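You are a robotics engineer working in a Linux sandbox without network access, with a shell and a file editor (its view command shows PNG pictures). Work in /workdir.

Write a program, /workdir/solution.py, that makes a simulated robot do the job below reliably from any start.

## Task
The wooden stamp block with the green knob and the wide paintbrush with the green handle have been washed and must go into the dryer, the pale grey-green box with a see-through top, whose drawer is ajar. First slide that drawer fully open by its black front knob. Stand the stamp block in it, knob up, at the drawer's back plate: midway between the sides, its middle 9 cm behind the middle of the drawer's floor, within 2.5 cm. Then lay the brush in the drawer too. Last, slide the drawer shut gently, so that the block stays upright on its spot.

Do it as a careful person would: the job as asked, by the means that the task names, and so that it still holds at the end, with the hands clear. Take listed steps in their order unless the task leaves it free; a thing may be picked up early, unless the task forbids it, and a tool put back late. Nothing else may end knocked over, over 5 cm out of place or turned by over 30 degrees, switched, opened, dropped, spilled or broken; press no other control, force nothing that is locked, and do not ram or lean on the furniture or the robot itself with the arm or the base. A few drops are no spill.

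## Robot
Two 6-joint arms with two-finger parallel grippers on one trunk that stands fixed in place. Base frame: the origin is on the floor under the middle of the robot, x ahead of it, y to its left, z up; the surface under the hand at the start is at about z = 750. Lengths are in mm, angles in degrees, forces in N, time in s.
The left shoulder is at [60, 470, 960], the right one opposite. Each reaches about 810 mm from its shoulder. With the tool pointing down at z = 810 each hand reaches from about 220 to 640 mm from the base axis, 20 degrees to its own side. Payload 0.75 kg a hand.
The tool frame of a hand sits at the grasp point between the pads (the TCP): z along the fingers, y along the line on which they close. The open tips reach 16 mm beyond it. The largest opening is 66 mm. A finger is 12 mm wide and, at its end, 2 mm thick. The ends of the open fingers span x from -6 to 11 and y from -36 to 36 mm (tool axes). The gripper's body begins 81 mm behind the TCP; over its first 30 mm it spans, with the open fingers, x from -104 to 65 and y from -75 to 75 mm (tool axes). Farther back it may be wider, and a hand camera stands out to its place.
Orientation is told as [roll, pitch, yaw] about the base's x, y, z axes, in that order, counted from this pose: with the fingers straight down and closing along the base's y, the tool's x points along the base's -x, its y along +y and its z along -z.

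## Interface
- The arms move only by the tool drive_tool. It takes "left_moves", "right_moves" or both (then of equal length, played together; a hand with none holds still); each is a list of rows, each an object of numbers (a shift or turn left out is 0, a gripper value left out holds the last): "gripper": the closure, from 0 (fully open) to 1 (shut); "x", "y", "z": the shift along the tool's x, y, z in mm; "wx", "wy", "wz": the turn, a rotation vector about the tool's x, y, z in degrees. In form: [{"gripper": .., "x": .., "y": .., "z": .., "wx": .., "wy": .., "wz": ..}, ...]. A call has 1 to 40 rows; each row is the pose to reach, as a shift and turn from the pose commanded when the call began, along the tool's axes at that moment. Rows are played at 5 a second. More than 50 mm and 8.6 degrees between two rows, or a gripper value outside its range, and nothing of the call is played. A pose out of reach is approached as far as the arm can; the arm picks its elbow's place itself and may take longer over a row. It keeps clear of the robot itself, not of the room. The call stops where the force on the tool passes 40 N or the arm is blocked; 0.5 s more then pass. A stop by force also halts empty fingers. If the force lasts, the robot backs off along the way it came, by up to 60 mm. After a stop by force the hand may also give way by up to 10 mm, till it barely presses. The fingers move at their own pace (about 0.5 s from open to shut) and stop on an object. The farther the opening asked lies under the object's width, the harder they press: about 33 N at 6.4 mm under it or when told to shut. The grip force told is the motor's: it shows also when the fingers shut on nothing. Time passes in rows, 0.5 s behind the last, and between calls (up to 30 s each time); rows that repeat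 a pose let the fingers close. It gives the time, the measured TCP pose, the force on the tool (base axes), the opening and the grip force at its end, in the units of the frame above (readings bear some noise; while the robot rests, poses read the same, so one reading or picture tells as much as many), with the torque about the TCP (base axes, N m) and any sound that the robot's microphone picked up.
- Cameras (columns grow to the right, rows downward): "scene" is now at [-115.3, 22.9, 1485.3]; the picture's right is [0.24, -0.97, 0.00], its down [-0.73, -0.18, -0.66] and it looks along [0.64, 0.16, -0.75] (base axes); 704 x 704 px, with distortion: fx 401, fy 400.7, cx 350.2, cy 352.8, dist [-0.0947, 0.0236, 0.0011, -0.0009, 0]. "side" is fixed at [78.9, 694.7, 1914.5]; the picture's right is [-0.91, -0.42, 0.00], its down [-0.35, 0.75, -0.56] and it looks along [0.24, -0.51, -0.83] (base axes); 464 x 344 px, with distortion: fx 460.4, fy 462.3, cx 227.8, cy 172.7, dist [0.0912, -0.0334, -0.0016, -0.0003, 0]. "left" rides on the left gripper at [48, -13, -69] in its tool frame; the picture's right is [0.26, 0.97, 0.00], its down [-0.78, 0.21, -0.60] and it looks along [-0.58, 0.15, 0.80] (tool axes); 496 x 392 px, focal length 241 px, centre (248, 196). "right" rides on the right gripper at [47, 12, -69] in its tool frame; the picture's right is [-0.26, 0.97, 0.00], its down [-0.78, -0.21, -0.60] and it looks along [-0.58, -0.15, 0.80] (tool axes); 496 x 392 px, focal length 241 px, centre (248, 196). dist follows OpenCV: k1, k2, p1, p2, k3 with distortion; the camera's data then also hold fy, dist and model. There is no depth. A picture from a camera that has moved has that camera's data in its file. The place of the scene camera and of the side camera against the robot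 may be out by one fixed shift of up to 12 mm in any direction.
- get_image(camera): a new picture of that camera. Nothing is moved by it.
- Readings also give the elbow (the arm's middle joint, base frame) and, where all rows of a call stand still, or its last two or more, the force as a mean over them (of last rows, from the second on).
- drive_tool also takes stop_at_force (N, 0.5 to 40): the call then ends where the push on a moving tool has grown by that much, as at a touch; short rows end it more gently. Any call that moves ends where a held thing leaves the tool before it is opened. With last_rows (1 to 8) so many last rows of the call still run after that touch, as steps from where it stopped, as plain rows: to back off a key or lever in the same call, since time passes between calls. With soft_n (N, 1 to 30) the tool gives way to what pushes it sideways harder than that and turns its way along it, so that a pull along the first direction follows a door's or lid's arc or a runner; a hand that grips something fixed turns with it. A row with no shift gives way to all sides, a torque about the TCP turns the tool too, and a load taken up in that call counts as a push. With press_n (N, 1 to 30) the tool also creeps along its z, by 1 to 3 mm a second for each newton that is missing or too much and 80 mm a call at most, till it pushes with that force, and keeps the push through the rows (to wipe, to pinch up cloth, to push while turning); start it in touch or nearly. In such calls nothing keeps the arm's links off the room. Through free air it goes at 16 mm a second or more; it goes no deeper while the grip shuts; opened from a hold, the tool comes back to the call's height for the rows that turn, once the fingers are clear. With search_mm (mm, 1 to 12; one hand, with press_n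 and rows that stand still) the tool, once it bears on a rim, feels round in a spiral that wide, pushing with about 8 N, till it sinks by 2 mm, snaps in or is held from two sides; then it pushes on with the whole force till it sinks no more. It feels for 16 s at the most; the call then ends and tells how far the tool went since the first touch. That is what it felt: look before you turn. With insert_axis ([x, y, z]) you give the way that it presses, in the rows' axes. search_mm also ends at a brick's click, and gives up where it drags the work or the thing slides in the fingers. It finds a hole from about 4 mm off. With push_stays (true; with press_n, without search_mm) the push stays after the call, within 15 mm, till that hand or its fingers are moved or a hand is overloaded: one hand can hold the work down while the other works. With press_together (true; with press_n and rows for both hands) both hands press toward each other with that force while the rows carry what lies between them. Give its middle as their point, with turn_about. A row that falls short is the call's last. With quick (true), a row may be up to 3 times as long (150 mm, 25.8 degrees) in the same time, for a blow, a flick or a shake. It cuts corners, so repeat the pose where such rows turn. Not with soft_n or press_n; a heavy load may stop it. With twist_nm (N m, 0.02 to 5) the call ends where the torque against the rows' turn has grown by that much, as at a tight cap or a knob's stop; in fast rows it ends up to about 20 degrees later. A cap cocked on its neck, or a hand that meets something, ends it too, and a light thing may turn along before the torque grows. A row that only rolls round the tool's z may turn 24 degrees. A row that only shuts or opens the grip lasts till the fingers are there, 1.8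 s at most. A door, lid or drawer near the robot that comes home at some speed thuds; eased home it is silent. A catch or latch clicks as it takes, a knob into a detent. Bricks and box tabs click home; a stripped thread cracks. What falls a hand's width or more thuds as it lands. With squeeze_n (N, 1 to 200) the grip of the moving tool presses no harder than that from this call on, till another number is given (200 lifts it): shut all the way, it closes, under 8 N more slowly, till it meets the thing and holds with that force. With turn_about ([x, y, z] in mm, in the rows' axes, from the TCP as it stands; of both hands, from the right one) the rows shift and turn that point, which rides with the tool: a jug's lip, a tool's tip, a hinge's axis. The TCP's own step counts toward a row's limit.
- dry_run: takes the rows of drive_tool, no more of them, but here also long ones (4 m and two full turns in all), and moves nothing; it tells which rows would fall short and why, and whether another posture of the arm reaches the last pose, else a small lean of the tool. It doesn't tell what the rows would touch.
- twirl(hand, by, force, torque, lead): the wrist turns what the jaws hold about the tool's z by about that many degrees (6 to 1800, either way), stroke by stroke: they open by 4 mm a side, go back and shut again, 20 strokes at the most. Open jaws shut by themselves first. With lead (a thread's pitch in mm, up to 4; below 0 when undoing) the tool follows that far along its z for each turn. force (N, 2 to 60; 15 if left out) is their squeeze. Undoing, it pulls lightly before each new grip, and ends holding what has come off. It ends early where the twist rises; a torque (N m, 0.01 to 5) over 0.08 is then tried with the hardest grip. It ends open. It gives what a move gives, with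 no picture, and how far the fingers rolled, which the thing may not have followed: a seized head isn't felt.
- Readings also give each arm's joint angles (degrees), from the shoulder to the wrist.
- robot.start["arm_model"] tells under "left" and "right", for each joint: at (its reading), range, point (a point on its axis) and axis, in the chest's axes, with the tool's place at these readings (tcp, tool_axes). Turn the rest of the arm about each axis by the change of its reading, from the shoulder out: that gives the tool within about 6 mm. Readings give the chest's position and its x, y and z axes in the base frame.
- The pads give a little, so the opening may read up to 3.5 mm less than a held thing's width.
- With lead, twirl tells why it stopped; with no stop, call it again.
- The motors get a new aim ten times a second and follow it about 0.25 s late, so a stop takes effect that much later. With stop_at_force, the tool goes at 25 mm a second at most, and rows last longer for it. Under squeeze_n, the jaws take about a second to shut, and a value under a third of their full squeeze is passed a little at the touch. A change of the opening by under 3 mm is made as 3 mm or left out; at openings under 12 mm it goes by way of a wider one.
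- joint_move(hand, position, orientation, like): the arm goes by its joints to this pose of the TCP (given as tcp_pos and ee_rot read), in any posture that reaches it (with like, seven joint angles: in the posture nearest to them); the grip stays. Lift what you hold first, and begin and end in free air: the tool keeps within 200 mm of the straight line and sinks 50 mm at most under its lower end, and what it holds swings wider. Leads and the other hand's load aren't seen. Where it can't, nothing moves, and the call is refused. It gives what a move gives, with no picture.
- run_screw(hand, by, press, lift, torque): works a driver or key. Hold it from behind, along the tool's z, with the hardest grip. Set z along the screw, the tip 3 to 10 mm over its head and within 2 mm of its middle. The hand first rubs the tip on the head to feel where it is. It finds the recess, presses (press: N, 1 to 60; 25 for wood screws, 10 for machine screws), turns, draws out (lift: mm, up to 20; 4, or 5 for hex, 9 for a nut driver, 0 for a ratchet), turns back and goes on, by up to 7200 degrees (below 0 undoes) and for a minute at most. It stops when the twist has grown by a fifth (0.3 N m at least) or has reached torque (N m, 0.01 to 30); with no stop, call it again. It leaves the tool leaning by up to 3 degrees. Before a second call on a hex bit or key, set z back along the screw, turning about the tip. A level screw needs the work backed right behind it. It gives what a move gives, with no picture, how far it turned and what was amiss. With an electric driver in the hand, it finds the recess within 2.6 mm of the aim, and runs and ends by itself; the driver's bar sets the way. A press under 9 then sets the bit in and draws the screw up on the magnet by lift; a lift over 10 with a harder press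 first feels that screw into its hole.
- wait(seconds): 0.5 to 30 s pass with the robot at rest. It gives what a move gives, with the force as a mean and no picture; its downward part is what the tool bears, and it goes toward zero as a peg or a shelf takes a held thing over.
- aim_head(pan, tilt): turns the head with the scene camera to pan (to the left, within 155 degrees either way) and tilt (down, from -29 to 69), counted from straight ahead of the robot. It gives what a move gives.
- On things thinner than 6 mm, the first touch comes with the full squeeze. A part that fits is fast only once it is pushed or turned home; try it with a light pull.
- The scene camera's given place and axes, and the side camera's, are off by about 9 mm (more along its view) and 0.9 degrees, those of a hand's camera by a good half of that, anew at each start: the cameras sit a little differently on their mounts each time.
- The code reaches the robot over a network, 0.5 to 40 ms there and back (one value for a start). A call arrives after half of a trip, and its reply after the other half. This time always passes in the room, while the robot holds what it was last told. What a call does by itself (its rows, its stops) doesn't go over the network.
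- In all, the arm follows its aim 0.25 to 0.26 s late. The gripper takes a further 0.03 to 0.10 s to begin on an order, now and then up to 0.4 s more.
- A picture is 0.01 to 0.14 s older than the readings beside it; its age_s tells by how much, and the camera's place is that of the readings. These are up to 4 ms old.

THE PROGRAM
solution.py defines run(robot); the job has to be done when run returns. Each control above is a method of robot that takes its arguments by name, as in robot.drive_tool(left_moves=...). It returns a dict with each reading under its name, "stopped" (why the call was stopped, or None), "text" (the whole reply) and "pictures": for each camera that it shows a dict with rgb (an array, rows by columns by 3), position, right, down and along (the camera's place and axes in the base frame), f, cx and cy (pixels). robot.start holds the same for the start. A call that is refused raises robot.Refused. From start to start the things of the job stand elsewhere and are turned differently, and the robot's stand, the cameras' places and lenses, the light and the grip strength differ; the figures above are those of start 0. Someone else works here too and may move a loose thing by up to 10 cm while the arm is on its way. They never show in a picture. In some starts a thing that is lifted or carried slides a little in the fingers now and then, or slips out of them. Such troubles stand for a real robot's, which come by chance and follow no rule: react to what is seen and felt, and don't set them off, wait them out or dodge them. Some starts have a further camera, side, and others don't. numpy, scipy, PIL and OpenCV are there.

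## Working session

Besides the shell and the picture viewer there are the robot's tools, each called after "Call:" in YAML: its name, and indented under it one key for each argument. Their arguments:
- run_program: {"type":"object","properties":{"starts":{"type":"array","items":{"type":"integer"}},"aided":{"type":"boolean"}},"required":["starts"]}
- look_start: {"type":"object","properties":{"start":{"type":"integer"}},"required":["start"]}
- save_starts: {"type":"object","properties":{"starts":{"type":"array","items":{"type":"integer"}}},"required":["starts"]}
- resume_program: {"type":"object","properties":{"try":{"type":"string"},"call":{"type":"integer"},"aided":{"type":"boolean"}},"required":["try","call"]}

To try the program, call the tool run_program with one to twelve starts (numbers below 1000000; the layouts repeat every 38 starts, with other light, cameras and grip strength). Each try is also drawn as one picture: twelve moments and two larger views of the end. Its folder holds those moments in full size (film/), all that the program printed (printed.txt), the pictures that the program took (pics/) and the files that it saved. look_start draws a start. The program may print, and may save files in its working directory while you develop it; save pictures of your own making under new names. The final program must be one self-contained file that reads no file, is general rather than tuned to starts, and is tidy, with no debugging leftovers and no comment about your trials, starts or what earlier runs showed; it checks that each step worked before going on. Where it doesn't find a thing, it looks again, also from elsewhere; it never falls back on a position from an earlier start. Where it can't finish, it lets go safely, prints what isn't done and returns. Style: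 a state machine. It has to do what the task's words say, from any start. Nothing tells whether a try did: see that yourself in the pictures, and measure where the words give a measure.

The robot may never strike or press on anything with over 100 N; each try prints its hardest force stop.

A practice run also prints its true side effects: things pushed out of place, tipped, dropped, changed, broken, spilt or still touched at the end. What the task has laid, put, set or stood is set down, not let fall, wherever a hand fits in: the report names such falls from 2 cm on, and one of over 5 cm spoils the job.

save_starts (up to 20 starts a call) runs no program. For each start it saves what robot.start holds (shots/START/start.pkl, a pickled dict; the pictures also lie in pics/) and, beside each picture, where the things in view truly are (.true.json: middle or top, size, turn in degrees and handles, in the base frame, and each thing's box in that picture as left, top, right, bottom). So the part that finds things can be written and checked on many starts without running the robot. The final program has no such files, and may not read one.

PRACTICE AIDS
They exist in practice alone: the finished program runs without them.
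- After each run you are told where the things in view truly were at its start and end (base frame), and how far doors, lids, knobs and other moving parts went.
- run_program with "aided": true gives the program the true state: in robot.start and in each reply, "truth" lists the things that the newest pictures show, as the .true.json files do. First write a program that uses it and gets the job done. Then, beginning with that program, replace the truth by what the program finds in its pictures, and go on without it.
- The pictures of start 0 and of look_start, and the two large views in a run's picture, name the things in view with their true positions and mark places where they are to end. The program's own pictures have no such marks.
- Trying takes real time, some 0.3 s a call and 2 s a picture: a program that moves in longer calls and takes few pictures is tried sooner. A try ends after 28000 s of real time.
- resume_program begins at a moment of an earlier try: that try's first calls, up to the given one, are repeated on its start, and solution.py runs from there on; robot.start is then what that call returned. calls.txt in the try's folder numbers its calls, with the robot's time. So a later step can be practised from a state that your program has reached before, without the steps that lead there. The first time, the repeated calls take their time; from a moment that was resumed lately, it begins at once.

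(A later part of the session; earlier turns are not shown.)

Call:
run_program:
  starts: [283,284,286,287,289,290,292,294,295,296,298,299]

```text
start 283: the program ran to its end; ended at 289 s after 160 calls; force stops 0; side effects: none; picture: runs/028_start283/film.png
truly, at the start (base frame, mm): dryer drawer middle [687.0, 135.0, 782.0], slid to 50.0 (shut 0.0, open 205.0); rubber stamp middle [382.0, 140.0, 783.0], turned -90.0 degrees; dryer tray top [732.0, 135.0, 765.0], turned -90.0 degrees; wide brush middle [476.0, 61.0, 756.0], turned -117.0 degrees; gesso cup middle [570.0, -70.0, 771.0], turned -90.0 degrees; gesso pump middle [709.0, -165.0, 923.0], slid to -0.0 (shut 0.0, open 13.0); mixing cup middle [670.0, -65.0, 771.0], turned -90.0 degrees; practice canvas board middle [585.0, -295.0, 752.0], turned -86.0 degrees; gesso bottle middle [720.0, -165.0, 820.0], turned -90.0 degrees
truly, at the end (base frame, mm): dryer drawer middle [736.0, 135.0, 782.0], slid to -0.0 (shut 0.0, open 205.0); rubber stamp middle [860.0, 135.0, 800.0], turned -101.0 degrees; wide brush middle [765.0, 136.0, 773.0], turned 90.0 degrees; paint rag middle [342.0, -655.0, 751.0], its own corners [[250.0, -589.0, 751.0], [280.0, -747.0, 753.0], [434.0, -722.0, 753.0], [409.0, -564.0, 751.0]], 100% lying open; wheel head middle [585.0, -480.0, 789.0], turned to -0.0 degrees (shut 0.0, open 360.0)
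truly, parts that move: dryer drawer slides from 0 (shut) to 205 (open) mm: 50 at the start, -0 to 205 on the way, -0 at the end; gesso pump slides from 0 (shut) to 13 (open) mm: -0 at the start, -0 to -0 on the way, -0 at the end; wheel head turns from 0 (shut) to 360 (open) degrees: -0 at the start, -0 to -0 on the way, -0 at the end; mixer cup slides from 0 (shut) to 4 (open) mm: -0 at the start, -0 to -0 on the way, -0 at the end; dryer dial turns from 0 (shut) to 180 (open) degrees: 0 at the start, 0 to 0 on the way, 0 at the end; dryer fan turns from 0 (shut) to 360 (open) degrees: 0 at the start, -0.1 to 0 on the way, -0.1 at the end; mixer power button slides from 0 (shut) to 2 (open) mm: -0 at the start, -0 to -0 on the way, -0 at the end; mixer counterweight turns from 0 (shut) to 360 (open) degrees: 0 at the start, 0 to 0 on the way, 0 at the end
Done: the stamp stands on its spot and the brush lies in the shut drawer.

start 284: the program ran to its end; ended at 266 s after 161 calls; force stops 0; side effects: none; picture: runs/028_start284/film.png
truly, at the start (base frame, mm): dryer drawer middle [637.0, 135.0, 782.0], slid to 50.0 (shut 0.0, open 205.0); rubber stamp middle [302.0, 118.0, 783.0], turned -90.0 degrees; dryer tray top [682.0, 135.0, 765.0], turned -90.0 degrees; wide brush middle [437.0, 89.0, 756.0], turned 173.0 degrees; gesso cup middle [520.0, -70.0, 771.0], turned -90.0 degrees; gesso pump middle [659.0, -165.0, 923.0], slid to -0.0 (shut 0.0, open 13.0)
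truly, at the end (base frame, mm): dryer drawer middle [686.0, 135.0, 782.0], slid to -0.0 (shut 0.0, open 205.0); rubber stamp middle [821.0, 136.0, 800.0], turned -88.0 degrees; dryer tray top [732.0, 135.0, 765.0], turned -90.0 degrees; wide brush middle [715.0, 134.0, 773.0], turned 90.0 degrees; paint rag middle [292.0, -655.0, 751.0], its own corners [[200.0, -589.0, 751.0], [230.0, -747.0, 753.0], [384.0, -722.0, 753.0], [359.0, -564.0, 751.0]], 100% lying open; wheel head middle [535.0, -480.0, 789.0], turned to -0.0 degrees (shut 0.0, open 360.0); banding wheel middle [535.0, -480.0, 765.0], turned -90.0 degrees; half-done ring painting middle [490.0, -685.0, 752.0], turned -96.0 degrees
truly, parts that move: dryer drawer slides from 0 (shut) to 205 (open) mm: 50 at the start, 0 to 205 on the way, -0 at the end; gesso pump slides from 0 (shut) to 13 (open) mm: -0 at the start, -0 to -0 on the way, -0 at the end; wheel head turns from 0 (shut) to 360 (open) degrees: -0 at the start, -0 to -0 on the way, -0 at the end; dryer dial turns from 0 (shut) to 180 (open) degrees: 0 at the start, 0 to 0 on the way, 0 at the end; mixer power button slides from 0 (shut) to 2 (open) mm: -0 at the start, -0 to -0 on the way, -0 at the end; dryer fan turns from 0 (shut) to 360 (open) degrees: 0 at the start, 0 to 0 on the way, -0 at the end; mixer cup slides from 0 (shut) to 4 (open) mm: -0 at the start, -0 to -0 on the way, -0 at the end; mixer counterweight turns from 0 (shut) to 360 (open) degrees: 0 at the start, 0 to 0 on the way, 0 at the end
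Done: the stamp stands on its spot and the brush lies in the shut drawer.

start 286: the program ran to its end; ended at 305 s after 172 calls; force stops 0; side effects: none; picture: runs/028_start286/film.png
truly, at the start (base frame, mm): dryer drawer middle [686.0, 185.0, 782.0], slid to 50.0 (shut 0.0, open 205.0); rubber stamp middle [373.0, 192.0, 783.0], turned -90.0 degrees; dryer tray top [732.0, 185.0, 765.0], turned -90.0 degrees; wide brush middle [353.0, -119.0, 756.0], turned 26.0 degrees; gesso cup middle [570.0, -20.0, 771.0], turned -90.0 degrees; gesso pump middle [709.0, -115.0, 923.0], slid to -0.0 (shut 0.0, open 13.0); mixing cup middle [670.0, -15.0, 771.0], turned -90.0 degrees; practice canvas board middle [585.0, -245.0, 752.0], turned -86.0 degrees; gesso bottle middle [720.0, -115.0, 820.0], turned -90.0 degrees
truly, at the end (base frame, mm): dryer drawer middle [736.0, 185.0, 782.0], slid to -0.0 (shut 0.0, open 205.0); rubber stamp middle [862.0, 187.0, 800.0], turned -101.0 degrees; dryer tray top [782.0, 185.0, 765.0], turned -90.0 degrees; wide brush middle [764.0, 191.0, 773.0], turned 90.0 degrees; paint rag middle [342.0, -605.0, 751.0], its own corners [[250.0, -539.0, 751.0], [280.0, -697.0, 753.0], [434.0, -672.0, 753.0], [409.0, -514.0, 751.0]], 100% lying open
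truly, parts that move: dryer drawer slides from 0 (shut) to 205 (open) mm: 50 at the start, -0 to 205 on the way, -0 at the end; gesso pump slides from 0 (shut) to 13 (open) mm: -0 at the start, -0 to -0 on the way, -0 at the end; wheel head turns from 0 (shut) to 360 (open) degrees: -0 at the start, -0 to -0 on the way, -0 at the end; mixer power button slides from 0 (shut) to 2 (open) mm: -0 at the start, -0 to -0 on the way, -0 at the end; mixer cup slides from 0 (shut) to 4 (open) mm: -0 at the start, -0 to -0 on the way, -0 at the end; dryer dial turns from 0 (shut) to 180 (open) degrees: 0 at the start, 0 to 0 on the way, 0 at the end; mixer counterweight turns from 0 (shut) to 360 (open) degrees: 0 at the start, 0 to 0 on the way, 0 at the end; dryer fan turns from 0 (shut) to 360 (open) degrees: 0 at the start, 0 to 0 on the way, 0 at the end
Done: the stamp stands on its spot and the brush lies in the shut drawer.

start 287: the program ran to its end; ended at 226 s after 126 calls; force stops 0; side effects: none; picture: runs/028_start287/film.png
truly, at the start (base frame, mm): dryer drawer middle [686.0, 185.0, 782.0], slid to 50.0 (shut 0.0, open 205.0); rubber stamp middle [363.0, 217.0, 783.0], turned -90.0 degrees; dryer tray top [732.0, 185.0, 765.0], turned -90.0 degrees; wide brush middle [267.0, -46.0, 756.0], turned -47.0 degrees; gesso cup middle [570.0, -20.0, 771.0], turned -90.0 degrees; gesso pump middle [709.0, -115.0, 923.0], slid to -0.0 (shut 0.0, open 13.0)
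truly, at the end (base frame, mm): dryer drawer middle [736.0, 186.0, 782.0], slid to 0.0 (shut 0.0, open 205.0); rubber stamp middle [862.0, 185.0, 800.0], turned -102.0 degrees; dryer tray top [782.0, 185.0, 765.0], turned -90.0 degrees; wide brush middle [739.0, 188.0, 773.0], turned -104.0 degrees; paint rag middle [342.0, -605.0, 751.0], its own corners [[250.0, -539.0, 751.0], [280.0, -697.0, 753.0], [434.0, -672.0, 753.0], [409.0, -514.0, 751.0]], 100% lying open; half-done ring painting middle [540.0, -635.0, 752.0], turned -96.0 degrees; wheel head middle [585.0, -430.0, 789.0], turned to -0.0 degrees (shut 0.0, open 360.0)
truly, parts that move: dryer drawer slides from 0 (shut) to 205 (open) mm: 50 at the start, -0 to 205 on the way, 0 at the end; gesso pump slides from 0 (shut) to 13 (open) mm: -0 at the start, -0 to -0 on the way, -0 at the end; wheel head turns from 0 (shut) to 360 (open) degrees: -0 at the start, -0 to -0 on the way, -0 at the end; mixer cup slides from 0 (shut) to 4 (open) mm: -0 at the start, -0 to -0 on the way, -0 at the end; dryer dial turns from 0 (shut) to 180 (open) degrees: 0 at the start, 0 to 0 on the way, 0 at the end; dryer fan turns from 0 (shut) to 360 (open) degrees: 0 at the start, -0.2 to 0 on the way, -0.2 at the end; mixer counterweight turns from 0 (shut) to 360 (open) degrees: 0 at the start, 0 to 0 on the way, 0 at the end
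Done: the stamp stands on its spot and the brush lies in the shut drawer.

start 289: the program ran to its end; ended at 369 s after 201 calls; force stops 0; side effects: none; picture: runs/028_start289/film.png
truly, at the start (base frame, mm): dryer drawer middle [687.0, 185.0, 782.0], slid to 50.0 (shut 0.0, open 205.0); rubber stamp middle [350.0, 200.0, 783.0], turned -90.0 degrees; dryer tray top [732.0, 185.0, 765.0], turned -90.0 degrees; wide brush middle [300.0, -41.0, 756.0], turned -21.0 degrees; gesso cup middle [570.0, -20.0, 771.0], turned -90.0 degrees; gesso pump middle [709.0, -115.0, 923.0], slid to -0.0 (shut 0.0, open 13.0)
truly, at the end (base frame, mm): dryer drawer middle [736.0, 185.0, 782.0], slid to -0.0 (shut 0.0, open 205.0); rubber stamp middle [861.0, 183.0, 800.0], turned -78.0 degrees; wide brush middle [762.0, 189.0, 773.0], turned 91.0 degrees; paint rag middle [342.0, -605.0, 751.0], its own corners [[250.0, -539.0, 751.0], [280.0, -697.0, 753.0], [434.0, -672.0, 753.0], [409.0, -514.0, 751.0]], 100% lying open; wheel head middle [585.0, -430.0, 789.0], turned to -0.0 degrees (shut 0.0, open 360.0); half-done ring painting middle [540.0, -635.0, 752.0], turned -96.0 degrees
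truly, parts that move: dryer drawer slides from 0 (shut) to 205 (open) mm: 50 at the start, -0 to 205 on the way, -0 at the end; gesso pump slides from 0 (shut) to 13 (open) mm: -0 at the start, -0 to -0 on the way, -0 at the end; wheel head turns from 0 (shut) to 360 (open) degrees: -0 at the start, -0 to -0 on the way, -0 at the end; mixer power button slides from 0 (shut) to 2 (open) mm: -0 at the start, -0 to -0 on the way, -0 at the end; mixer cup slides from 0 (shut) to 4 (open) mm: -0 at the start, -0 to -0 on the way, -0 at the end; dryer dial turns from 0 (shut) to 180 (open) degrees: 0 at the start, 0 to 0 on the way, 0 at the end; mixer counterweight turns from 0 (shut) to 360 (open) degrees: 0 at the start, 0 to 0 on the way, 0 at the end; dryer fan turns from 0 (shut) to 360 (open) degrees: 0 at the start, 0 to 0 on the way, -0 at the end
Could not pick a thing up: the brush has moved
Done: the stamp stands on its spot and the brush lies in the shut drawer.

start 290: the program ran to its end; ended at 311 s after 171 calls; force stops 0; side effects: none; picture: runs/028_start290/film.png
truly, at the start (base frame, mm): dryer drawer middle [637.0, 135.0, 782.0], slid to 50.0 (shut 0.0, open 205.0); rubber stamp middle [300.0, 150.0, 783.0], turned -90.0 degrees; dryer tray top [682.0, 135.0, 765.0], turned -90.0 degrees; wide brush middle [244.0, -229.0, 756.0], turned 91.0 degrees; gesso cup middle [520.0, -70.0, 771.0], turned -90.0 degrees; gesso pump middle [659.0, -165.0, 923.0], slid to -0.0 (shut 0.0, open 13.0); mixing cup middle [620.0, -65.0, 771.0], turned -90.0 degrees; gesso bottle middle [670.0, -165.0, 820.0], turned -90.0 degrees; practice canvas board middle [535.0, -295.0, 752.0], turned -86.0 degrees
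truly, at the end (base frame, mm): dryer drawer middle [686.0, 135.0, 782.0], slid to -0.0 (shut 0.0, open 205.0); rubber stamp middle [807.0, 134.0, 800.0], turned 105.0 degrees; dryer tray top [732.0, 135.0, 765.0], turned -90.0 degrees; wide brush middle [689.0, 136.0, 773.0], turned 75.0 degrees; paint rag middle [292.0, -655.0, 751.0], its own corners [[200.0, -589.0, 751.0], [230.0, -747.0, 753.0], [384.0, -722.0, 753.0], [359.0, -564.0, 751.0]], 100% lying open; wheel head middle [535.0, -480.0, 789.0], turned to -0.0 degrees (shut 0.0, open 360.0); banding wheel middle [535.0, -480.0, 765.0], turned -90.0 degrees; half-done ring painting middle [490.0, -685.0, 752.0], turned -96.0 degrees
truly, parts that move: dryer drawer slides from 0 (shut) to 205 (open) mm: 50 at the start, -0 to 205 on the way, -0 at the end; gesso pump slides from 0 (shut) to 13 (open) mm: -0 at the start, -0 to -0 on the way, -0 at the end; wheel head turns from 0 (shut) to 360 (open) degrees: -0 at the start, -0 to -0 on the way, -0 at the end; mixer power button slides from 0 (shut) to 2 (open) mm: -0 at the start, -0 to -0 on the way, -0 at the end; mixer cup slides from 0 (shut) to 4 (open) mm: -0 at the start, -0 to -0 on the way, -0 at the end; mixer counterweight turns from 0 (shut) to 360 (open) degrees: 0 at the start, 0 to 0 on the way, 0 at the end; dryer dial turns from 0 (shut) to 180 (open) degrees: 0 at the start, 0 to 0 on the way, 0 at the end; dryer fan turns from 0 (shut) to 360 (open) degrees: 0 at the start, 0 to 0 on the way, 0 at the end
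Done: the stamp stands on its spot and the brush lies in the shut drawer.

start 292: the program ran to its end; ended at 278 s after 166 calls; force stops 0; side effects: none; picture: runs/028_start292/film.png
truly, at the start (base frame, mm): dryer drawer middle [637.0, 185.0, 782.0], slid to 50.0 (shut 0.0, open 205.0); rubber stamp middle [327.0, 220.0, 783.0], turned -90.0 degrees; dryer tray top [682.0, 185.0, 765.0], turned -90.0 degrees; wide brush middle [326.0, 93.0, 756.0], turned -151.0 degrees; gesso cup middle [520.0, -20.0, 771.0], turned -90.0 degrees; gesso pump middle [659.0, -115.0, 923.0], slid to -0.0 (shut 0.0, open 13.0); mixing cup middle [620.0, -15.0, 771.0], turned -90.0 degrees; practice canvas board middle [535.0, -245.0, 752.0], turned -86.0 degrees; gesso bottle middle [670.0, -115.0, 820.0], turned -90.0 degrees
truly, at the end (base frame, mm): dryer drawer middle [686.0, 184.0, 782.0], slid to -0.0 (shut 0.0, open 205.0); rubber stamp middle [818.0, 185.0, 800.0], turned -88.0 degrees; dryer tray top [732.0, 184.0, 765.0], turned -90.0 degrees; wide brush middle [713.0, 187.0, 773.0], turned 90.0 degrees; paint rag middle [292.0, -605.0, 751.0], its own corners [[200.0, -539.0, 751.0], [230.0, -697.0, 753.0], [384.0, -672.0, 753.0], [359.0, -514.0, 751.0]], 100% lying open; wheel head middle [535.0, -430.0, 789.0], turned to -0.0 degrees (shut 0.0, open 360.0); half-done ring painting middle [490.0, -635.0, 752.0], turned -96.0 degrees; banding wheel middle [535.0, -430.0, 765.0], turned -90.0 degrees
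truly, parts that move: dryer drawer slides from 0 (shut) to 205 (open) mm: 50 at the start, -0 to 205 on the way, -0 at the end; gesso pump slides from 0 (shut) to 13 (open) mm: -0 at the start, -0 to -0 on the way, -0 at the end; wheel head turns from 0 (shut) to 360 (open) degrees: -0 at the start, -0 to -0 on the way, -0 at the end; mixer power button slides from 0 (shut) to 2 (open) mm: -0 at the start, -0 to -0 on the way, -0 at the end; dryer dial turns from 0 (shut) to 180 (open) degrees: 0 at the start, 0 to 0 on the way, 0 at the end; dryer fan turns from 0 (shut) to 360 (open) degrees: 0 at the start, 0 to 0 on the way, -0 at the end; mixer cup slides from 0 (shut) to 4 (open) mm: -0 at the start, -0 to -0 on the way, -0 at the end; mixer counterweight turns from 0 (shut) to 360 (open) degrees: 0 at the start, 0 to 0 on the way, 0 at the end
Done: the stamp stands on its spot and the brush lies in the shut drawer.

start 294: the program ran to its end; ended at 285 s after 169 calls; force stops 0; side effects: none; picture: runs/028_start294/film.png
truly, at the start (base frame, mm): dryer drawer middle [587.0, 185.0, 782.0], slid to 50.0 (shut 0.0, open 205.0); rubber stamp middle [283.0, 208.0, 783.0], turned -90.0 degrees; dryer tray top [632.0, 185.0, 765.0], turned -90.0 degrees; wide brush middle [306.0, -180.0, 756.0], turned 86.0 degrees; gesso cup middle [470.0, -20.0, 771.0], turned -90.0 degrees; gesso pump middle [609.0, -115.0, 923.0], slid to -0.0 (shut 0.0, open 13.0); mixing cup middle [570.0, -15.0, 771.0], turned -90.0 degrees; gesso bottle middle [620.0, -115.0, 820.0], turned -90.0 degrees; practice canvas board middle [485.0, -245.0, 752.0], turned -86.0 degrees; mixer power button middle [718.0, -30.0, 784.0], slid to -0.0 (shut 0.0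, open 2.0)
truly, at the end (base frame, mm): dryer drawer middle [636.0, 185.0, 782.0], slid to -0.0 (shut 0.0, open 205.0); rubber stamp middle [762.0, 182.0, 800.0], turned -103.0 degrees; dryer tray top [682.0, 185.0, 765.0], turned -90.0 degrees; wide brush middle [664.0, 182.0, 773.0], turned 90.0 degrees; paint rag middle [242.0, -605.0, 751.0], its own corners [[150.0, -539.0, 751.0], [180.0, -697.0, 753.0], [334.0, -672.0, 753.0], [309.0, -514.0, 751.0]], 100% lying open; wheel head middle [485.0, -430.0, 789.0], turned to -0.0 degrees (shut 0.0, open 360.0); half-done ring painting middle [440.0, -635.0, 752.0], turned -96.0 degrees; banding wheel middle [485.0, -430.0, 765.0], turned -90.0 degrees
truly, parts that move: dryer drawer slides from 0 (shut) to 205 (open) mm: 50 at the start, -0 to 205 on the way, -0 at the end; gesso pump slides from 0 (shut) to 13 (open) mm: -0 at the start, -0 to -0 on the way, -0 at the end; mixer power button slides from 0 (shut) to 2 (open) mm: -0 at the start, -0 to -0 on the way, -0 at the end; wheel head turns from 0 (shut) to 360 (open) degrees: -0 at the start, -0 to -0 on the way, -0 at the end; dryer dial turns from 0 (shut) to 180 (open) degrees: 0 at the start, 0 to 0 on the way, 0 at the end; dryer fan turns from 0 (shut) to 360 (open) degrees: 0 at the start, -0.1 to 0 on the way, -0.1 at the end; mixer cup slides from 0 (shut) to 4 (open) mm: -0 at the start, -0 to -0 on the way, -0 at the end; mixer counterweight turns from 0 (shut) to 360 (open) degrees: 0 at the start, 0 to 0 on the way, 0 at the end
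Done: the stamp stands on its spot and the brush lies in the shut drawer.

start 295: the program ran to its end; ended at 315 s after 178 calls; force stops 0; side effects: none; picture: runs/028_start295/film.png
truly, at the start (base frame, mm): dryer drawer middle [636.0, 135.0, 782.0], slid to 50.0 (shut 0.0, open 205.0); rubber stamp middle [283.0, 111.0, 783.0], turned -90.0 degrees; dryer tray top [682.0, 135.0, 765.0], turned -90.0 degrees; wide brush middle [356.0, -104.0, 756.0], turned 89.0 degrees; gesso cup middle [520.0, -70.0, 771.0], turned -90.0 degrees; gesso pump middle [659.0, -165.0, 923.0], slid to -0.0 (shut 0.0, open 13.0); mixing cup middle [620.0, -65.0, 771.0], turned -90.0 degrees; practice canvas board middle [535.0, -295.0, 752.0], turned -86.0 degrees; gesso bottle middle [670.0, -165.0, 820.0], turned -90.0 degrees
truly, at the end (base frame, mm): dryer drawer middle [686.0, 135.0, 782.0], slid to -0.0 (shut 0.0, open 205.0); rubber stamp middle [820.0, 136.0, 800.0], turned 90.0 degrees; dryer tray top [732.0, 135.0, 765.0], turned -90.0 degrees; wide brush middle [715.0, 138.0, 773.0], turned 88.0 degrees; paint rag middle [292.0, -655.0, 751.0], its own corners [[200.0, -589.0, 751.0], [230.0, -747.0, 753.0], [384.0, -722.0, 753.0], [359.0, -564.0, 751.0]], 100% lying open; wheel head middle [535.0, -480.0, 789.0], turned to -0.0 degrees (shut 0.0, open 360.0); banding wheel middle [535.0, -480.0, 765.0], turned -90.0 degrees; half-done ring painting middle [490.0, -685.0, 752.0], turned -96.0 degrees
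truly, parts that move: dryer drawer slides from 0 (shut) to 205 (open) mm: 50 at the start, -0 to 205 on the way, -0 at the end; gesso pump slides from 0 (shut) to 13 (open) mm: -0 at the start, -0 to -0 on the way, -0 at the end; wheel head turns from 0 (shut) to 360 (open) degrees: -0 at the start, -0 to -0 on the way, -0 at the end; mixer power button slides from 0 (shut) to 2 (open) mm: -0 at the start, -0 to -0 on the way, -0 at the end; mixer cup slides from 0 (shut) to 4 (open) mm: -0 at the start, -0 to -0 on the way, -0 at the end; dryer dial turns from 0 (shut) to 180 (open) degrees: 0 at the start, 0 to 0 on the way, 0 at the end; dryer fan turns from 0 (shut) to 360 (open) degrees: 0 at the start, 0 to 0 on the way, -0 at the end; mixer counterweight turns from 0 (shut) to 360 (open) degrees: 0 at the start, 0 to 0 on the way, 0 at the end
Done: the stamp stands on its spot and the brush lies in the shut drawer.

start 296: the program ran to its end; ended at 328 s after 174 calls; force stops 0; side effects: none; picture: runs/028_start296/film.png
truly, at the start (base frame, mm): dryer drawer middle [687.0, 135.0, 782.0], slid to 50.0 (shut 0.0, open 205.0); rubber stamp middle [337.0, 106.0, 783.0], turned -90.0 degrees; dryer tray top [732.0, 135.0, 765.0], turned -90.0 degrees; wide brush middle [505.0, 35.0, 756.0], turned 165.0 degrees; gesso cup middle [570.0, -70.0, 771.0], turned -90.0 degrees
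truly, at the end (base frame, mm): dryer drawer middle [736.0, 135.0, 782.0], slid to 0.0 (shut 0.0, open 205.0); rubber stamp middle [863.0, 134.0, 800.0], turned -101.0 degrees; wide brush middle [763.0, 138.0, 773.0], turned 91.0 degrees; paint rag middle [342.0, -655.0, 751.0], its own corners [[250.0, -589.0, 751.0], [280.0, -747.0, 753.0], [434.0, -722.0, 753.0], [409.0, -564.0, 751.0]], 100% lying open; wheel head middle [585.0, -480.0, 789.0], turned to -0.0 degrees (shut 0.0, open 360.0)
truly, parts that move: dryer drawer slides from 0 (shut) to 205 (open) mm: 50 at the start, 0 to 205 on the way, 0 at the end; wheel head turns from 0 (shut) to 360 (open) degrees: -0 at the start, -0 to -0 on the way, -0 at the end; gesso pump slides from 0 (shut) to 13 (open) mm: -0 at the start, -0 to -0 on the way, -0 at the end; mixer power button slides from 0 (shut) to 2 (open) mm: -0 at the start, -0 to -0 on the way, -0 at the end; mixer cup slides from 0 (shut) to 4 (open) mm: -0 at the start, -0 to -0 on the way, -0 at the end; dryer fan turns from 0 (shut) to 360 (open) degrees: 0 at the start, -0.1 to 0 on the way, -0.1 at the end; dryer dial turns from 0 (shut) to 180 (open) degrees: 0 at the start, 0 to 0 on the way, 0 at the end; mixer counterweight turns from 0 (shut) to 360 (open) degrees: 0 at the start, 0 to 0 on the way, 0 at the end
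Done: the stamp stands on its spot and the brush lies in the shut drawer.

start 298: the program ran to its end; ended at 303 s after 170 calls; force stops 0; side effects: none; picture: runs/028_start298/film.png
truly, at the start (base frame, mm): dryer drawer middle [687.0, 135.0, 782.0], slid to 50.0 (shut 0.0, open 205.0); rubber stamp middle [333.0, 109.0, 783.0], turned -90.0 degrees; dryer tray top [732.0, 135.0, 765.0], turned -90.0 degrees; wide brush middle [530.0, 136.0, 756.0], turned -149.0 degrees; gesso cup middle [570.0, -70.0, 771.0], turned -90.0 degrees
truly, at the end (base frame, mm): dryer drawer middle [736.0, 135.0, 782.0], slid to 0.2 (shut 0.0, open 205.0); rubber stamp middle [862.0, 134.0, 800.0], turned -102.0 degrees; dryer tray top [782.0, 135.0, 765.0], turned -90.0 degrees; wide brush middle [763.0, 138.0, 773.0], turned 89.0 degrees; paint rag middle [342.0, -655.0, 751.0], its own corners [[250.0, -589.0, 751.0], [280.0, -747.0, 753.0], [434.0, -722.0, 753.0], [409.0, -564.0, 751.0]], 100% lying open; wheel head middle [585.0, -480.0, 789.0], turned to -0.0 degrees (shut 0.0, open 360.0)
truly, parts that move: dryer drawer slides from 0 (shut) to 205 (open) mm: 50 at the start, 0.2 to 205 on the way, 0.2 at the end; wheel head turns from 0 (shut) to 360 (open) degrees: -0 at the start, -0 to -0 on the way, -0 at the end; gesso pump slides from 0 (shut) to 13 (open) mm: -0 at the start, -0 to -0 on the way, -0 at the end; dryer fan turns from 0 (shut) to 360 (open) degrees: 0 at the start, -0.1 to 0 on the way, -0.1 at the end; dryer dial turns from 0 (shut) to 180 (open) degrees: 0 at the start, 0 to 0 on the way, 0 at the end; mixer cup slides from 0 (shut) to 4 (open) mm: -0 at the start, -0 to -0 on the way, -0 at the end; mixer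 power button slides from 0 (shut) to 2 (open) mm: -0 at the start, -0 to -0 on the way, -0 at the end; mixer counterweight turns from 0 (shut) to 360 (open) degrees: 0 at the start, 0 to 0 on the way, 0 at the end
Done: the stamp stands on its spot and the brush lies in the shut drawer.

start 299: the program ran to its end; ended at 225 s after 126 calls; force stops 0; side effects: none; picture: runs/028_start299/film.png
truly, at the start (base frame, mm): dryer drawer middle [637.0, 135.0, 782.0], slid to 50.0 (shut 0.0, open 205.0); rubber stamp middle [280.0, 166.0, 783.0], turned -90.0 degrees; dryer tray top [682.0, 135.0, 765.0], turned -90.0 degrees; wide brush middle [249.0, -24.0, 756.0], turned 121.0 degrees; gesso cup middle [520.0, -70.0, 771.0], turned -90.0 degrees; gesso pump middle [659.0, -165.0, 923.0], slid to -0.0 (shut 0.0, open 13.0); mixing cup middle [620.0, -65.0, 771.0], turned -90.0 degrees; gesso bottle middle [670.0, -165.0, 820.0], turned -90.0 degrees; practice canvas board middle [535.0, -295.0, 752.0], turned -86.0 degrees
truly, at the end (base frame, mm): dryer drawer middle [686.0, 135.0, 782.0], slid to -0.0 (shut 0.0, open 205.0); rubber stamp middle [808.0, 131.0, 800.0], turned 104.0 degrees; dryer tray top [732.0, 135.0, 765.0], turned -90.0 degrees; wide brush middle [689.0, 136.0, 773.0], turned 90.0 degrees; paint rag middle [292.0, -655.0, 751.0], its own corners [[200.0, -589.0, 751.0], [230.0, -747.0, 753.0], [384.0, -722.0, 753.0], [359.0, -564.0, 751.0]], 100% lying open; wheel head middle [535.0, -480.0, 789.0], turned to -0.0 degrees (shut 0.0, open 360.0); banding wheel middle [535.0, -480.0, 765.0], turned -90.0 degrees; half-done ring painting middle [490.0, -685.0, 752.0], turned -96.0 degrees
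truly, parts that move: dryer drawer slides from 0 (shut) to 205 (open) mm: 50 at the start, -0 to 205 on the way, -0 at the end; gesso pump slides from 0 (shut) to 13 (open) mm: -0 at the start, -0 to -0 on the way, -0 at the end; wheel head turns from 0 (shut) to 360 (open) degrees: -0 at the start, -0 to -0 on the way, -0 at the end; mixer power button slides from 0 (shut) to 2 (open) mm: -0 at the start, -0 to -0 on the way, -0 at the end; mixer cup slides from 0 (shut) to 4 (open) mm: -0 at the start, -0 to -0 on the way, -0 at the end; dryer dial turns from 0 (shut) to 180 (open) degrees: 0 at the start, 0 to 0 on the way, 0 at the end; mixer counterweight turns from 0 (shut) to 360 (open) degrees: 0 at the start, 0 to 0 on the way, 0 at the end; dryer fan turns from 0 (shut) to 360 (open) degrees: 0 at the start, 0 to 0 on the way, -0 at the end
Done: the stamp stands on its spot and the brush lies in the shut drawer.
```

Call:
run_program:
  starts: [300,301,303,278]

```text
start 300: the program ran to its end; ended at 323 s after 175 calls; force stops 0; side effects: none; picture: runs/029_start300/film.png
truly, at the start (base frame, mm): dryer drawer middle [687.0, 135.0, 782.0], slid to 50.0 (shut 0.0, open 205.0); rubber stamp middle [391.0, 127.0, 783.0], turned -90.0 degrees; dryer tray top [732.0, 135.0, 765.0], turned -90.0 degrees; wide brush middle [447.0, -186.0, 756.0], turned 71.0 degrees; gesso cup middle [570.0, -70.0, 771.0], turned -90.0 degrees
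truly, at the end (base frame, mm): dryer drawer middle [736.0, 135.0, 782.0], slid to -0.0 (shut 0.0, open 205.0); rubber stamp middle [863.0, 133.0, 800.0], turned -100.0 degrees; dryer tray top [782.0, 135.0, 765.0], turned -90.0 degrees; wide brush middle [767.0, 131.0, 773.0], turned 90.0 degrees; paint rag middle [342.0, -655.0, 751.0], its own corners [[250.0, -589.0, 751.0], [280.0, -747.0, 753.0], [434.0, -722.0, 753.0], [409.0, -564.0, 751.0]], 100% lying open; wheel head middle [585.0, -480.0, 789.0], turned to -0.0 degrees (shut 0.0, open 360.0)
truly, parts that move: dryer drawer slides from 0 (shut) to 205 (open) mm: 50 at the start, -0 to 205 on the way, -0 at the end; wheel head turns from 0 (shut) to 360 (open) degrees: -0 at the start, -0 to -0 on the way, -0 at the end; gesso pump slides from 0 (shut) to 13 (open) mm: -0 at the start, -0 to -0 on the way, -0 at the end; mixer power button slides from 0 (shut) to 2 (open) mm: -0 at the start, -0 to -0 on the way, -0 at the end; dryer fan turns from 0 (shut) to 360 (open) degrees: 0 at the start, 0 to 0 on the way, 0 at the end; dryer dial turns from 0 (shut) to 180 (open) degrees: 0 at the start, 0 to 0 on the way, 0 at the end; mixer cup slides from 0 (shut) to 4 (open) mm: -0 at the start, -0 to -0 on the way, -0 at the end; mixer counterweight turns from 0 (shut) to 360 (open) degrees: 0 at the start, 0 to 0 on the way, 0 at the end
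Done: the stamp stands on its spot and the brush lies in the shut drawer.

start 301: the program ran to its end; ended at 328 s after 176 calls; force stops 0; side effects: none; picture: runs/029_start301/film.png
truly, at the start (base frame, mm): dryer drawer middle [686.0, 135.0, 782.0], slid to 50.0 (shut 0.0, open 205.0); rubber stamp middle [350.0, 150.0, 783.0], turned -90.0 degrees; dryer tray top [732.0, 135.0, 765.0], turned -90.0 degrees; wide brush middle [538.0, 70.0, 756.0], turned -118.0 degrees; gesso cup middle [570.0, -70.0, 771.0], turned -90.0 degrees; gesso pump middle [709.0, -165.0, 923.0], slid to -0.0 (shut 0.0, open 13.0); mixing cup middle [670.0, -65.0, 771.0], turned -90.0 degrees; practice canvas board middle [585.0, -295.0, 752.0], turned -86.0 degrees; gesso bottle middle [720.0, -165.0, 820.0], turned -90.0 degrees
truly, at the end (base frame, mm): dryer drawer middle [736.0, 135.0, 782.0], slid to -0.0 (shut 0.0, open 205.0); rubber stamp middle [864.0, 133.0, 800.0], turned -102.0 degrees; dryer tray top [782.0, 135.0, 765.0], turned -90.0 degrees; wide brush middle [765.0, 140.0, 773.0], turned 90.0 degrees; paint rag middle [342.0, -655.0, 751.0], its own corners [[250.0, -589.0, 751.0], [280.0, -747.0, 753.0], [434.0, -722.0, 753.0], [409.0, -564.0, 751.0]], 100% lying open; wheel head middle [585.0, -480.0, 789.0], turned to -0.0 degrees (shut 0.0, open 360.0)
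truly, parts that move: dryer drawer slides from 0 (shut) to 205 (open) mm: 50 at the start, -0 to 205 on the way, -0 at the end; gesso pump slides from 0 (shut) to 13 (open) mm: -0 at the start, -0 to -0 on the way, -0 at the end; wheel head turns from 0 (shut) to 360 (open) degrees: -0 at the start, -0 to -0 on the way, -0 at the end; mixer power button slides from 0 (shut) to 2 (open) mm: -0 at the start, -0 to -0 on the way, -0 at the end; mixer cup slides from 0 (shut) to 4 (open) mm: -0 at the start, -0 to -0 on the way, -0 at the end; dryer dial turns from 0 (shut) to 180 (open) degrees: 0 at the start, 0 to 0 on the way, 0 at the end; mixer counterweight turns from 0 (shut) to 360 (open) degrees: 0 at the start, 0 to 0 on the way, 0 at the end; dryer fan turns from 0 (shut) to 360 (open) degrees: 0 at the start, 0 to 0 on the way, -0 at the end
Could not pick a thing up: the brush has moved
Done: the stamp stands on its spot and the brush lies in the shut drawer.

start 303: the program ran to its end; ended at 224 s after 125 calls; force stops 0; side effects: none; picture: runs/029_start303/film.png
truly, at the start (base frame, mm): dryer drawer middle [637.0, 185.0, 782.0], slid to 50.0 (shut 0.0, open 205.0); rubber stamp middle [319.0, 215.0, 783.0], turned -90.0 degrees; dryer tray top [682.0, 185.0, 765.0], turned -90.0 degrees; wide brush middle [325.0, 64.0, 756.0], turned 130.0 degrees; gesso cup middle [520.0, -20.0, 771.0], turned -90.0 degrees; gesso pump middle [659.0, -115.0, 923.0], slid to -0.0 (shut 0.0, open 13.0); mixing cup middle [620.0, -15.0, 771.0], turned -90.0 degrees; gesso bottle middle [670.0, -115.0, 820.0], turned -90.0 degrees; practice canvas board middle [535.0, -245.0, 752.0], turned -86.0 degrees
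truly, at the end (base frame, mm): dryer drawer middle [686.0, 185.0, 782.0], slid to -0.0 (shut 0.0, open 205.0); rubber stamp middle [821.0, 184.0, 800.0], turned -89.0 degrees; dryer tray top [731.0, 185.0, 765.0], turned -90.0 degrees; wide brush middle [716.0, 182.0, 773.0], turned 90.0 degrees; paint rag middle [292.0, -605.0, 751.0], its own corners [[200.0, -539.0, 751.0], [230.0, -697.0, 753.0], [384.0, -672.0, 753.0], [359.0, -514.0, 751.0]], 100% lying open; wheel head middle [535.0, -430.0, 789.0], turned to -0.0 degrees (shut 0.0, open 360.0); half-done ring painting middle [490.0, -635.0, 752.0], turned -96.0 degrees; banding wheel middle [535.0, -430.0, 765.0], turned -90.0 degrees
truly, parts that move: dryer drawer slides from 0 (shut) to 205 (open) mm: 50 at the start, -0 to 205 on the way, -0 at the end; gesso pump slides from 0 (shut) to 13 (open) mm: -0 at the start, -0 to -0 on the way, -0 at the end; wheel head turns from 0 (shut) to 360 (open) degrees: -0 at the start, -0 to -0 on the way, -0 at the end; mixer power button slides from 0 (shut) to 2 (open) mm: -0 at the start, -0 to -0 on the way, -0 at the end; mixer cup slides from 0 (shut) to 4 (open) mm: -0 at the start, -0 to -0 on the way, -0 at the end; mixer counterweight turns from 0 (shut) to 360 (open) degrees: 0 at the start, 0 to 0 on the way, 0 at the end; dryer dial turns from 0 (shut) to 180 (open) degrees: 0 at the start, 0 to 0 on the way, 0 at the end; dryer fan turns from 0 (shut) to 360 (open) degrees: 0 at the start, -0.2 to 0 on the way, -0.2 at the end
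Done: the stamp stands on its spot and the brush lies in the shut drawer.

start 278: the program ran to its end; ended at 364 s after 176 calls; force stops 0; side effects: none; picture: runs/029_start278/film.png
truly, at the start (base frame, mm): dryer drawer middle [425.0, 546.0, 782.0], slid to 50.0 (shut 0.0, open 205.0); rubber stamp middle [192.0, 286.0, 783.0], turned -45.0 degrees; dryer tray top [457.0, 578.0, 765.0], turned -45.0 degrees; wide brush middle [388.0, 100.0, 756.0], turned 133.0 degrees; gesso cup middle [488.0, 318.0, 771.0], turned -45.0 degrees; gesso pump middle [653.0, 349.0, 923.0], slid to -0.0 (shut 0.0, open 13.0); mixing cup middle [555.0, 392.0, 771.0], turned -45.0 degrees; gesso bottle middle [661.0, 357.0, 820.0], turned -45.0 degrees; paint dryer middle [513.0, 633.0, 802.0], turned -45.0 degrees; pen drawer middle [401.0, 175.0, 667.0], slid to 0.0 (shut 0.0, open 300.0)
truly, at the end (base frame, mm): dryer drawer middle [460.0, 581.0, 782.0], slid to -0.0 (shut 0.0, open 205.0); rubber stamp middle [546.0, 664.0, 800.0], turned -46.0 degrees; dryer tray top [492.0, 613.0, 765.0], turned -45.0 degrees; wide brush middle [472.0, 597.0, 773.0], turned 135.0 degrees; paint dryer middle [512.0, 633.0, 802.0], turned -45.0 degrees; gesso cup middle [488.0, 318.0, 771.0], turned -45.0 degrees; mixing cup middle [555.0, 392.0, 771.0], turned -45.0 degrees
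truly, parts that move: dryer drawer slides from 0 (shut) to 205 (open) mm: 50 at the start, 0 to 201.2 on the way, -0 at the end; gesso pump slides from 0 (shut) to 13 (open) mm: -0 at the start, -0 to -0 on the way, -0 at the end; pen drawer slides from 0 (shut) to 300 (open) mm: 0 at the start, 0 to 0 on the way, 0 at the end; mixer power button slides from 0 (shut) to 2 (open) mm: -0 at the start, -0 to -0 on the way, -0 at the end; dryer dial turns from 0 (shut) to 180 (open) degrees: 0 at the start, 0 to 0 on the way, 0 at the end; mixer cup slides from 0 (shut) to 4 (open) mm: -0 at the start, -0 to -0 on the way, -0 at the end; dryer fan turns from 0 (shut) to 360 (open) degrees: 0 at the start, 0 to 0 on the way, 0 at the end; wheel head turns from 0 (shut) to 360 (open) degrees: -0 at the start, -0 to -0 on the way, -0 at the end
Done: the stamp stands on its spot and the brush lies in the shut drawer.
```

```bash
cd /workdir; cmp solution.py runs/028_start299/solution.py && echo "same file as tried"; grep -nE "\bopen\(|truth|pickle|imread|trial|debug|trace" solution.py; grep -n "^import\|^from" solution.py; ls runs/028_start289/pics/*_left.png | sed 's/.*\///; s/_.*//' | tr '\n' ' '
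```

```text
same file as tried
73:    angle = np.arctan2(np.linalg.norm(axis), (np.trace(r) - 1) / 2)
11:import contextlib
12:import copy
13:import enum
14:import functools
15:import itertools
16:from collections import Counter
17:from dataclasses import dataclass
19:import cv2
20:import numpy as np
21:from scipy.ndimage import binary_dilation, binary_fill_holes, map_coordinates
22:from scipy.optimize import minimize
000 009 012 016 020 023 026 028 031 051 053 055 058 060 084 087 089 092 094 099 101 152 155 157 159 191 193 195 206 208 210 212 214 216 219 232 234 
```

```bash
cd /workdir; cmp solution.py runs/029_start278/solution.py && echo "same file as last tried"; python3 -m py_compile solution.py && echo compiles; pgrep -af sim.py; grep -H "Could not\|Not " runs/028*/printed.txt runs/029*/printed.txt
```

```text
same file as last tried
compiles
runs/028_start289/printed.txt:Could not pick a thing up: the brush has moved
runs/029_start301/printed.txt:Could not pick a thing up: the brush has moved
```

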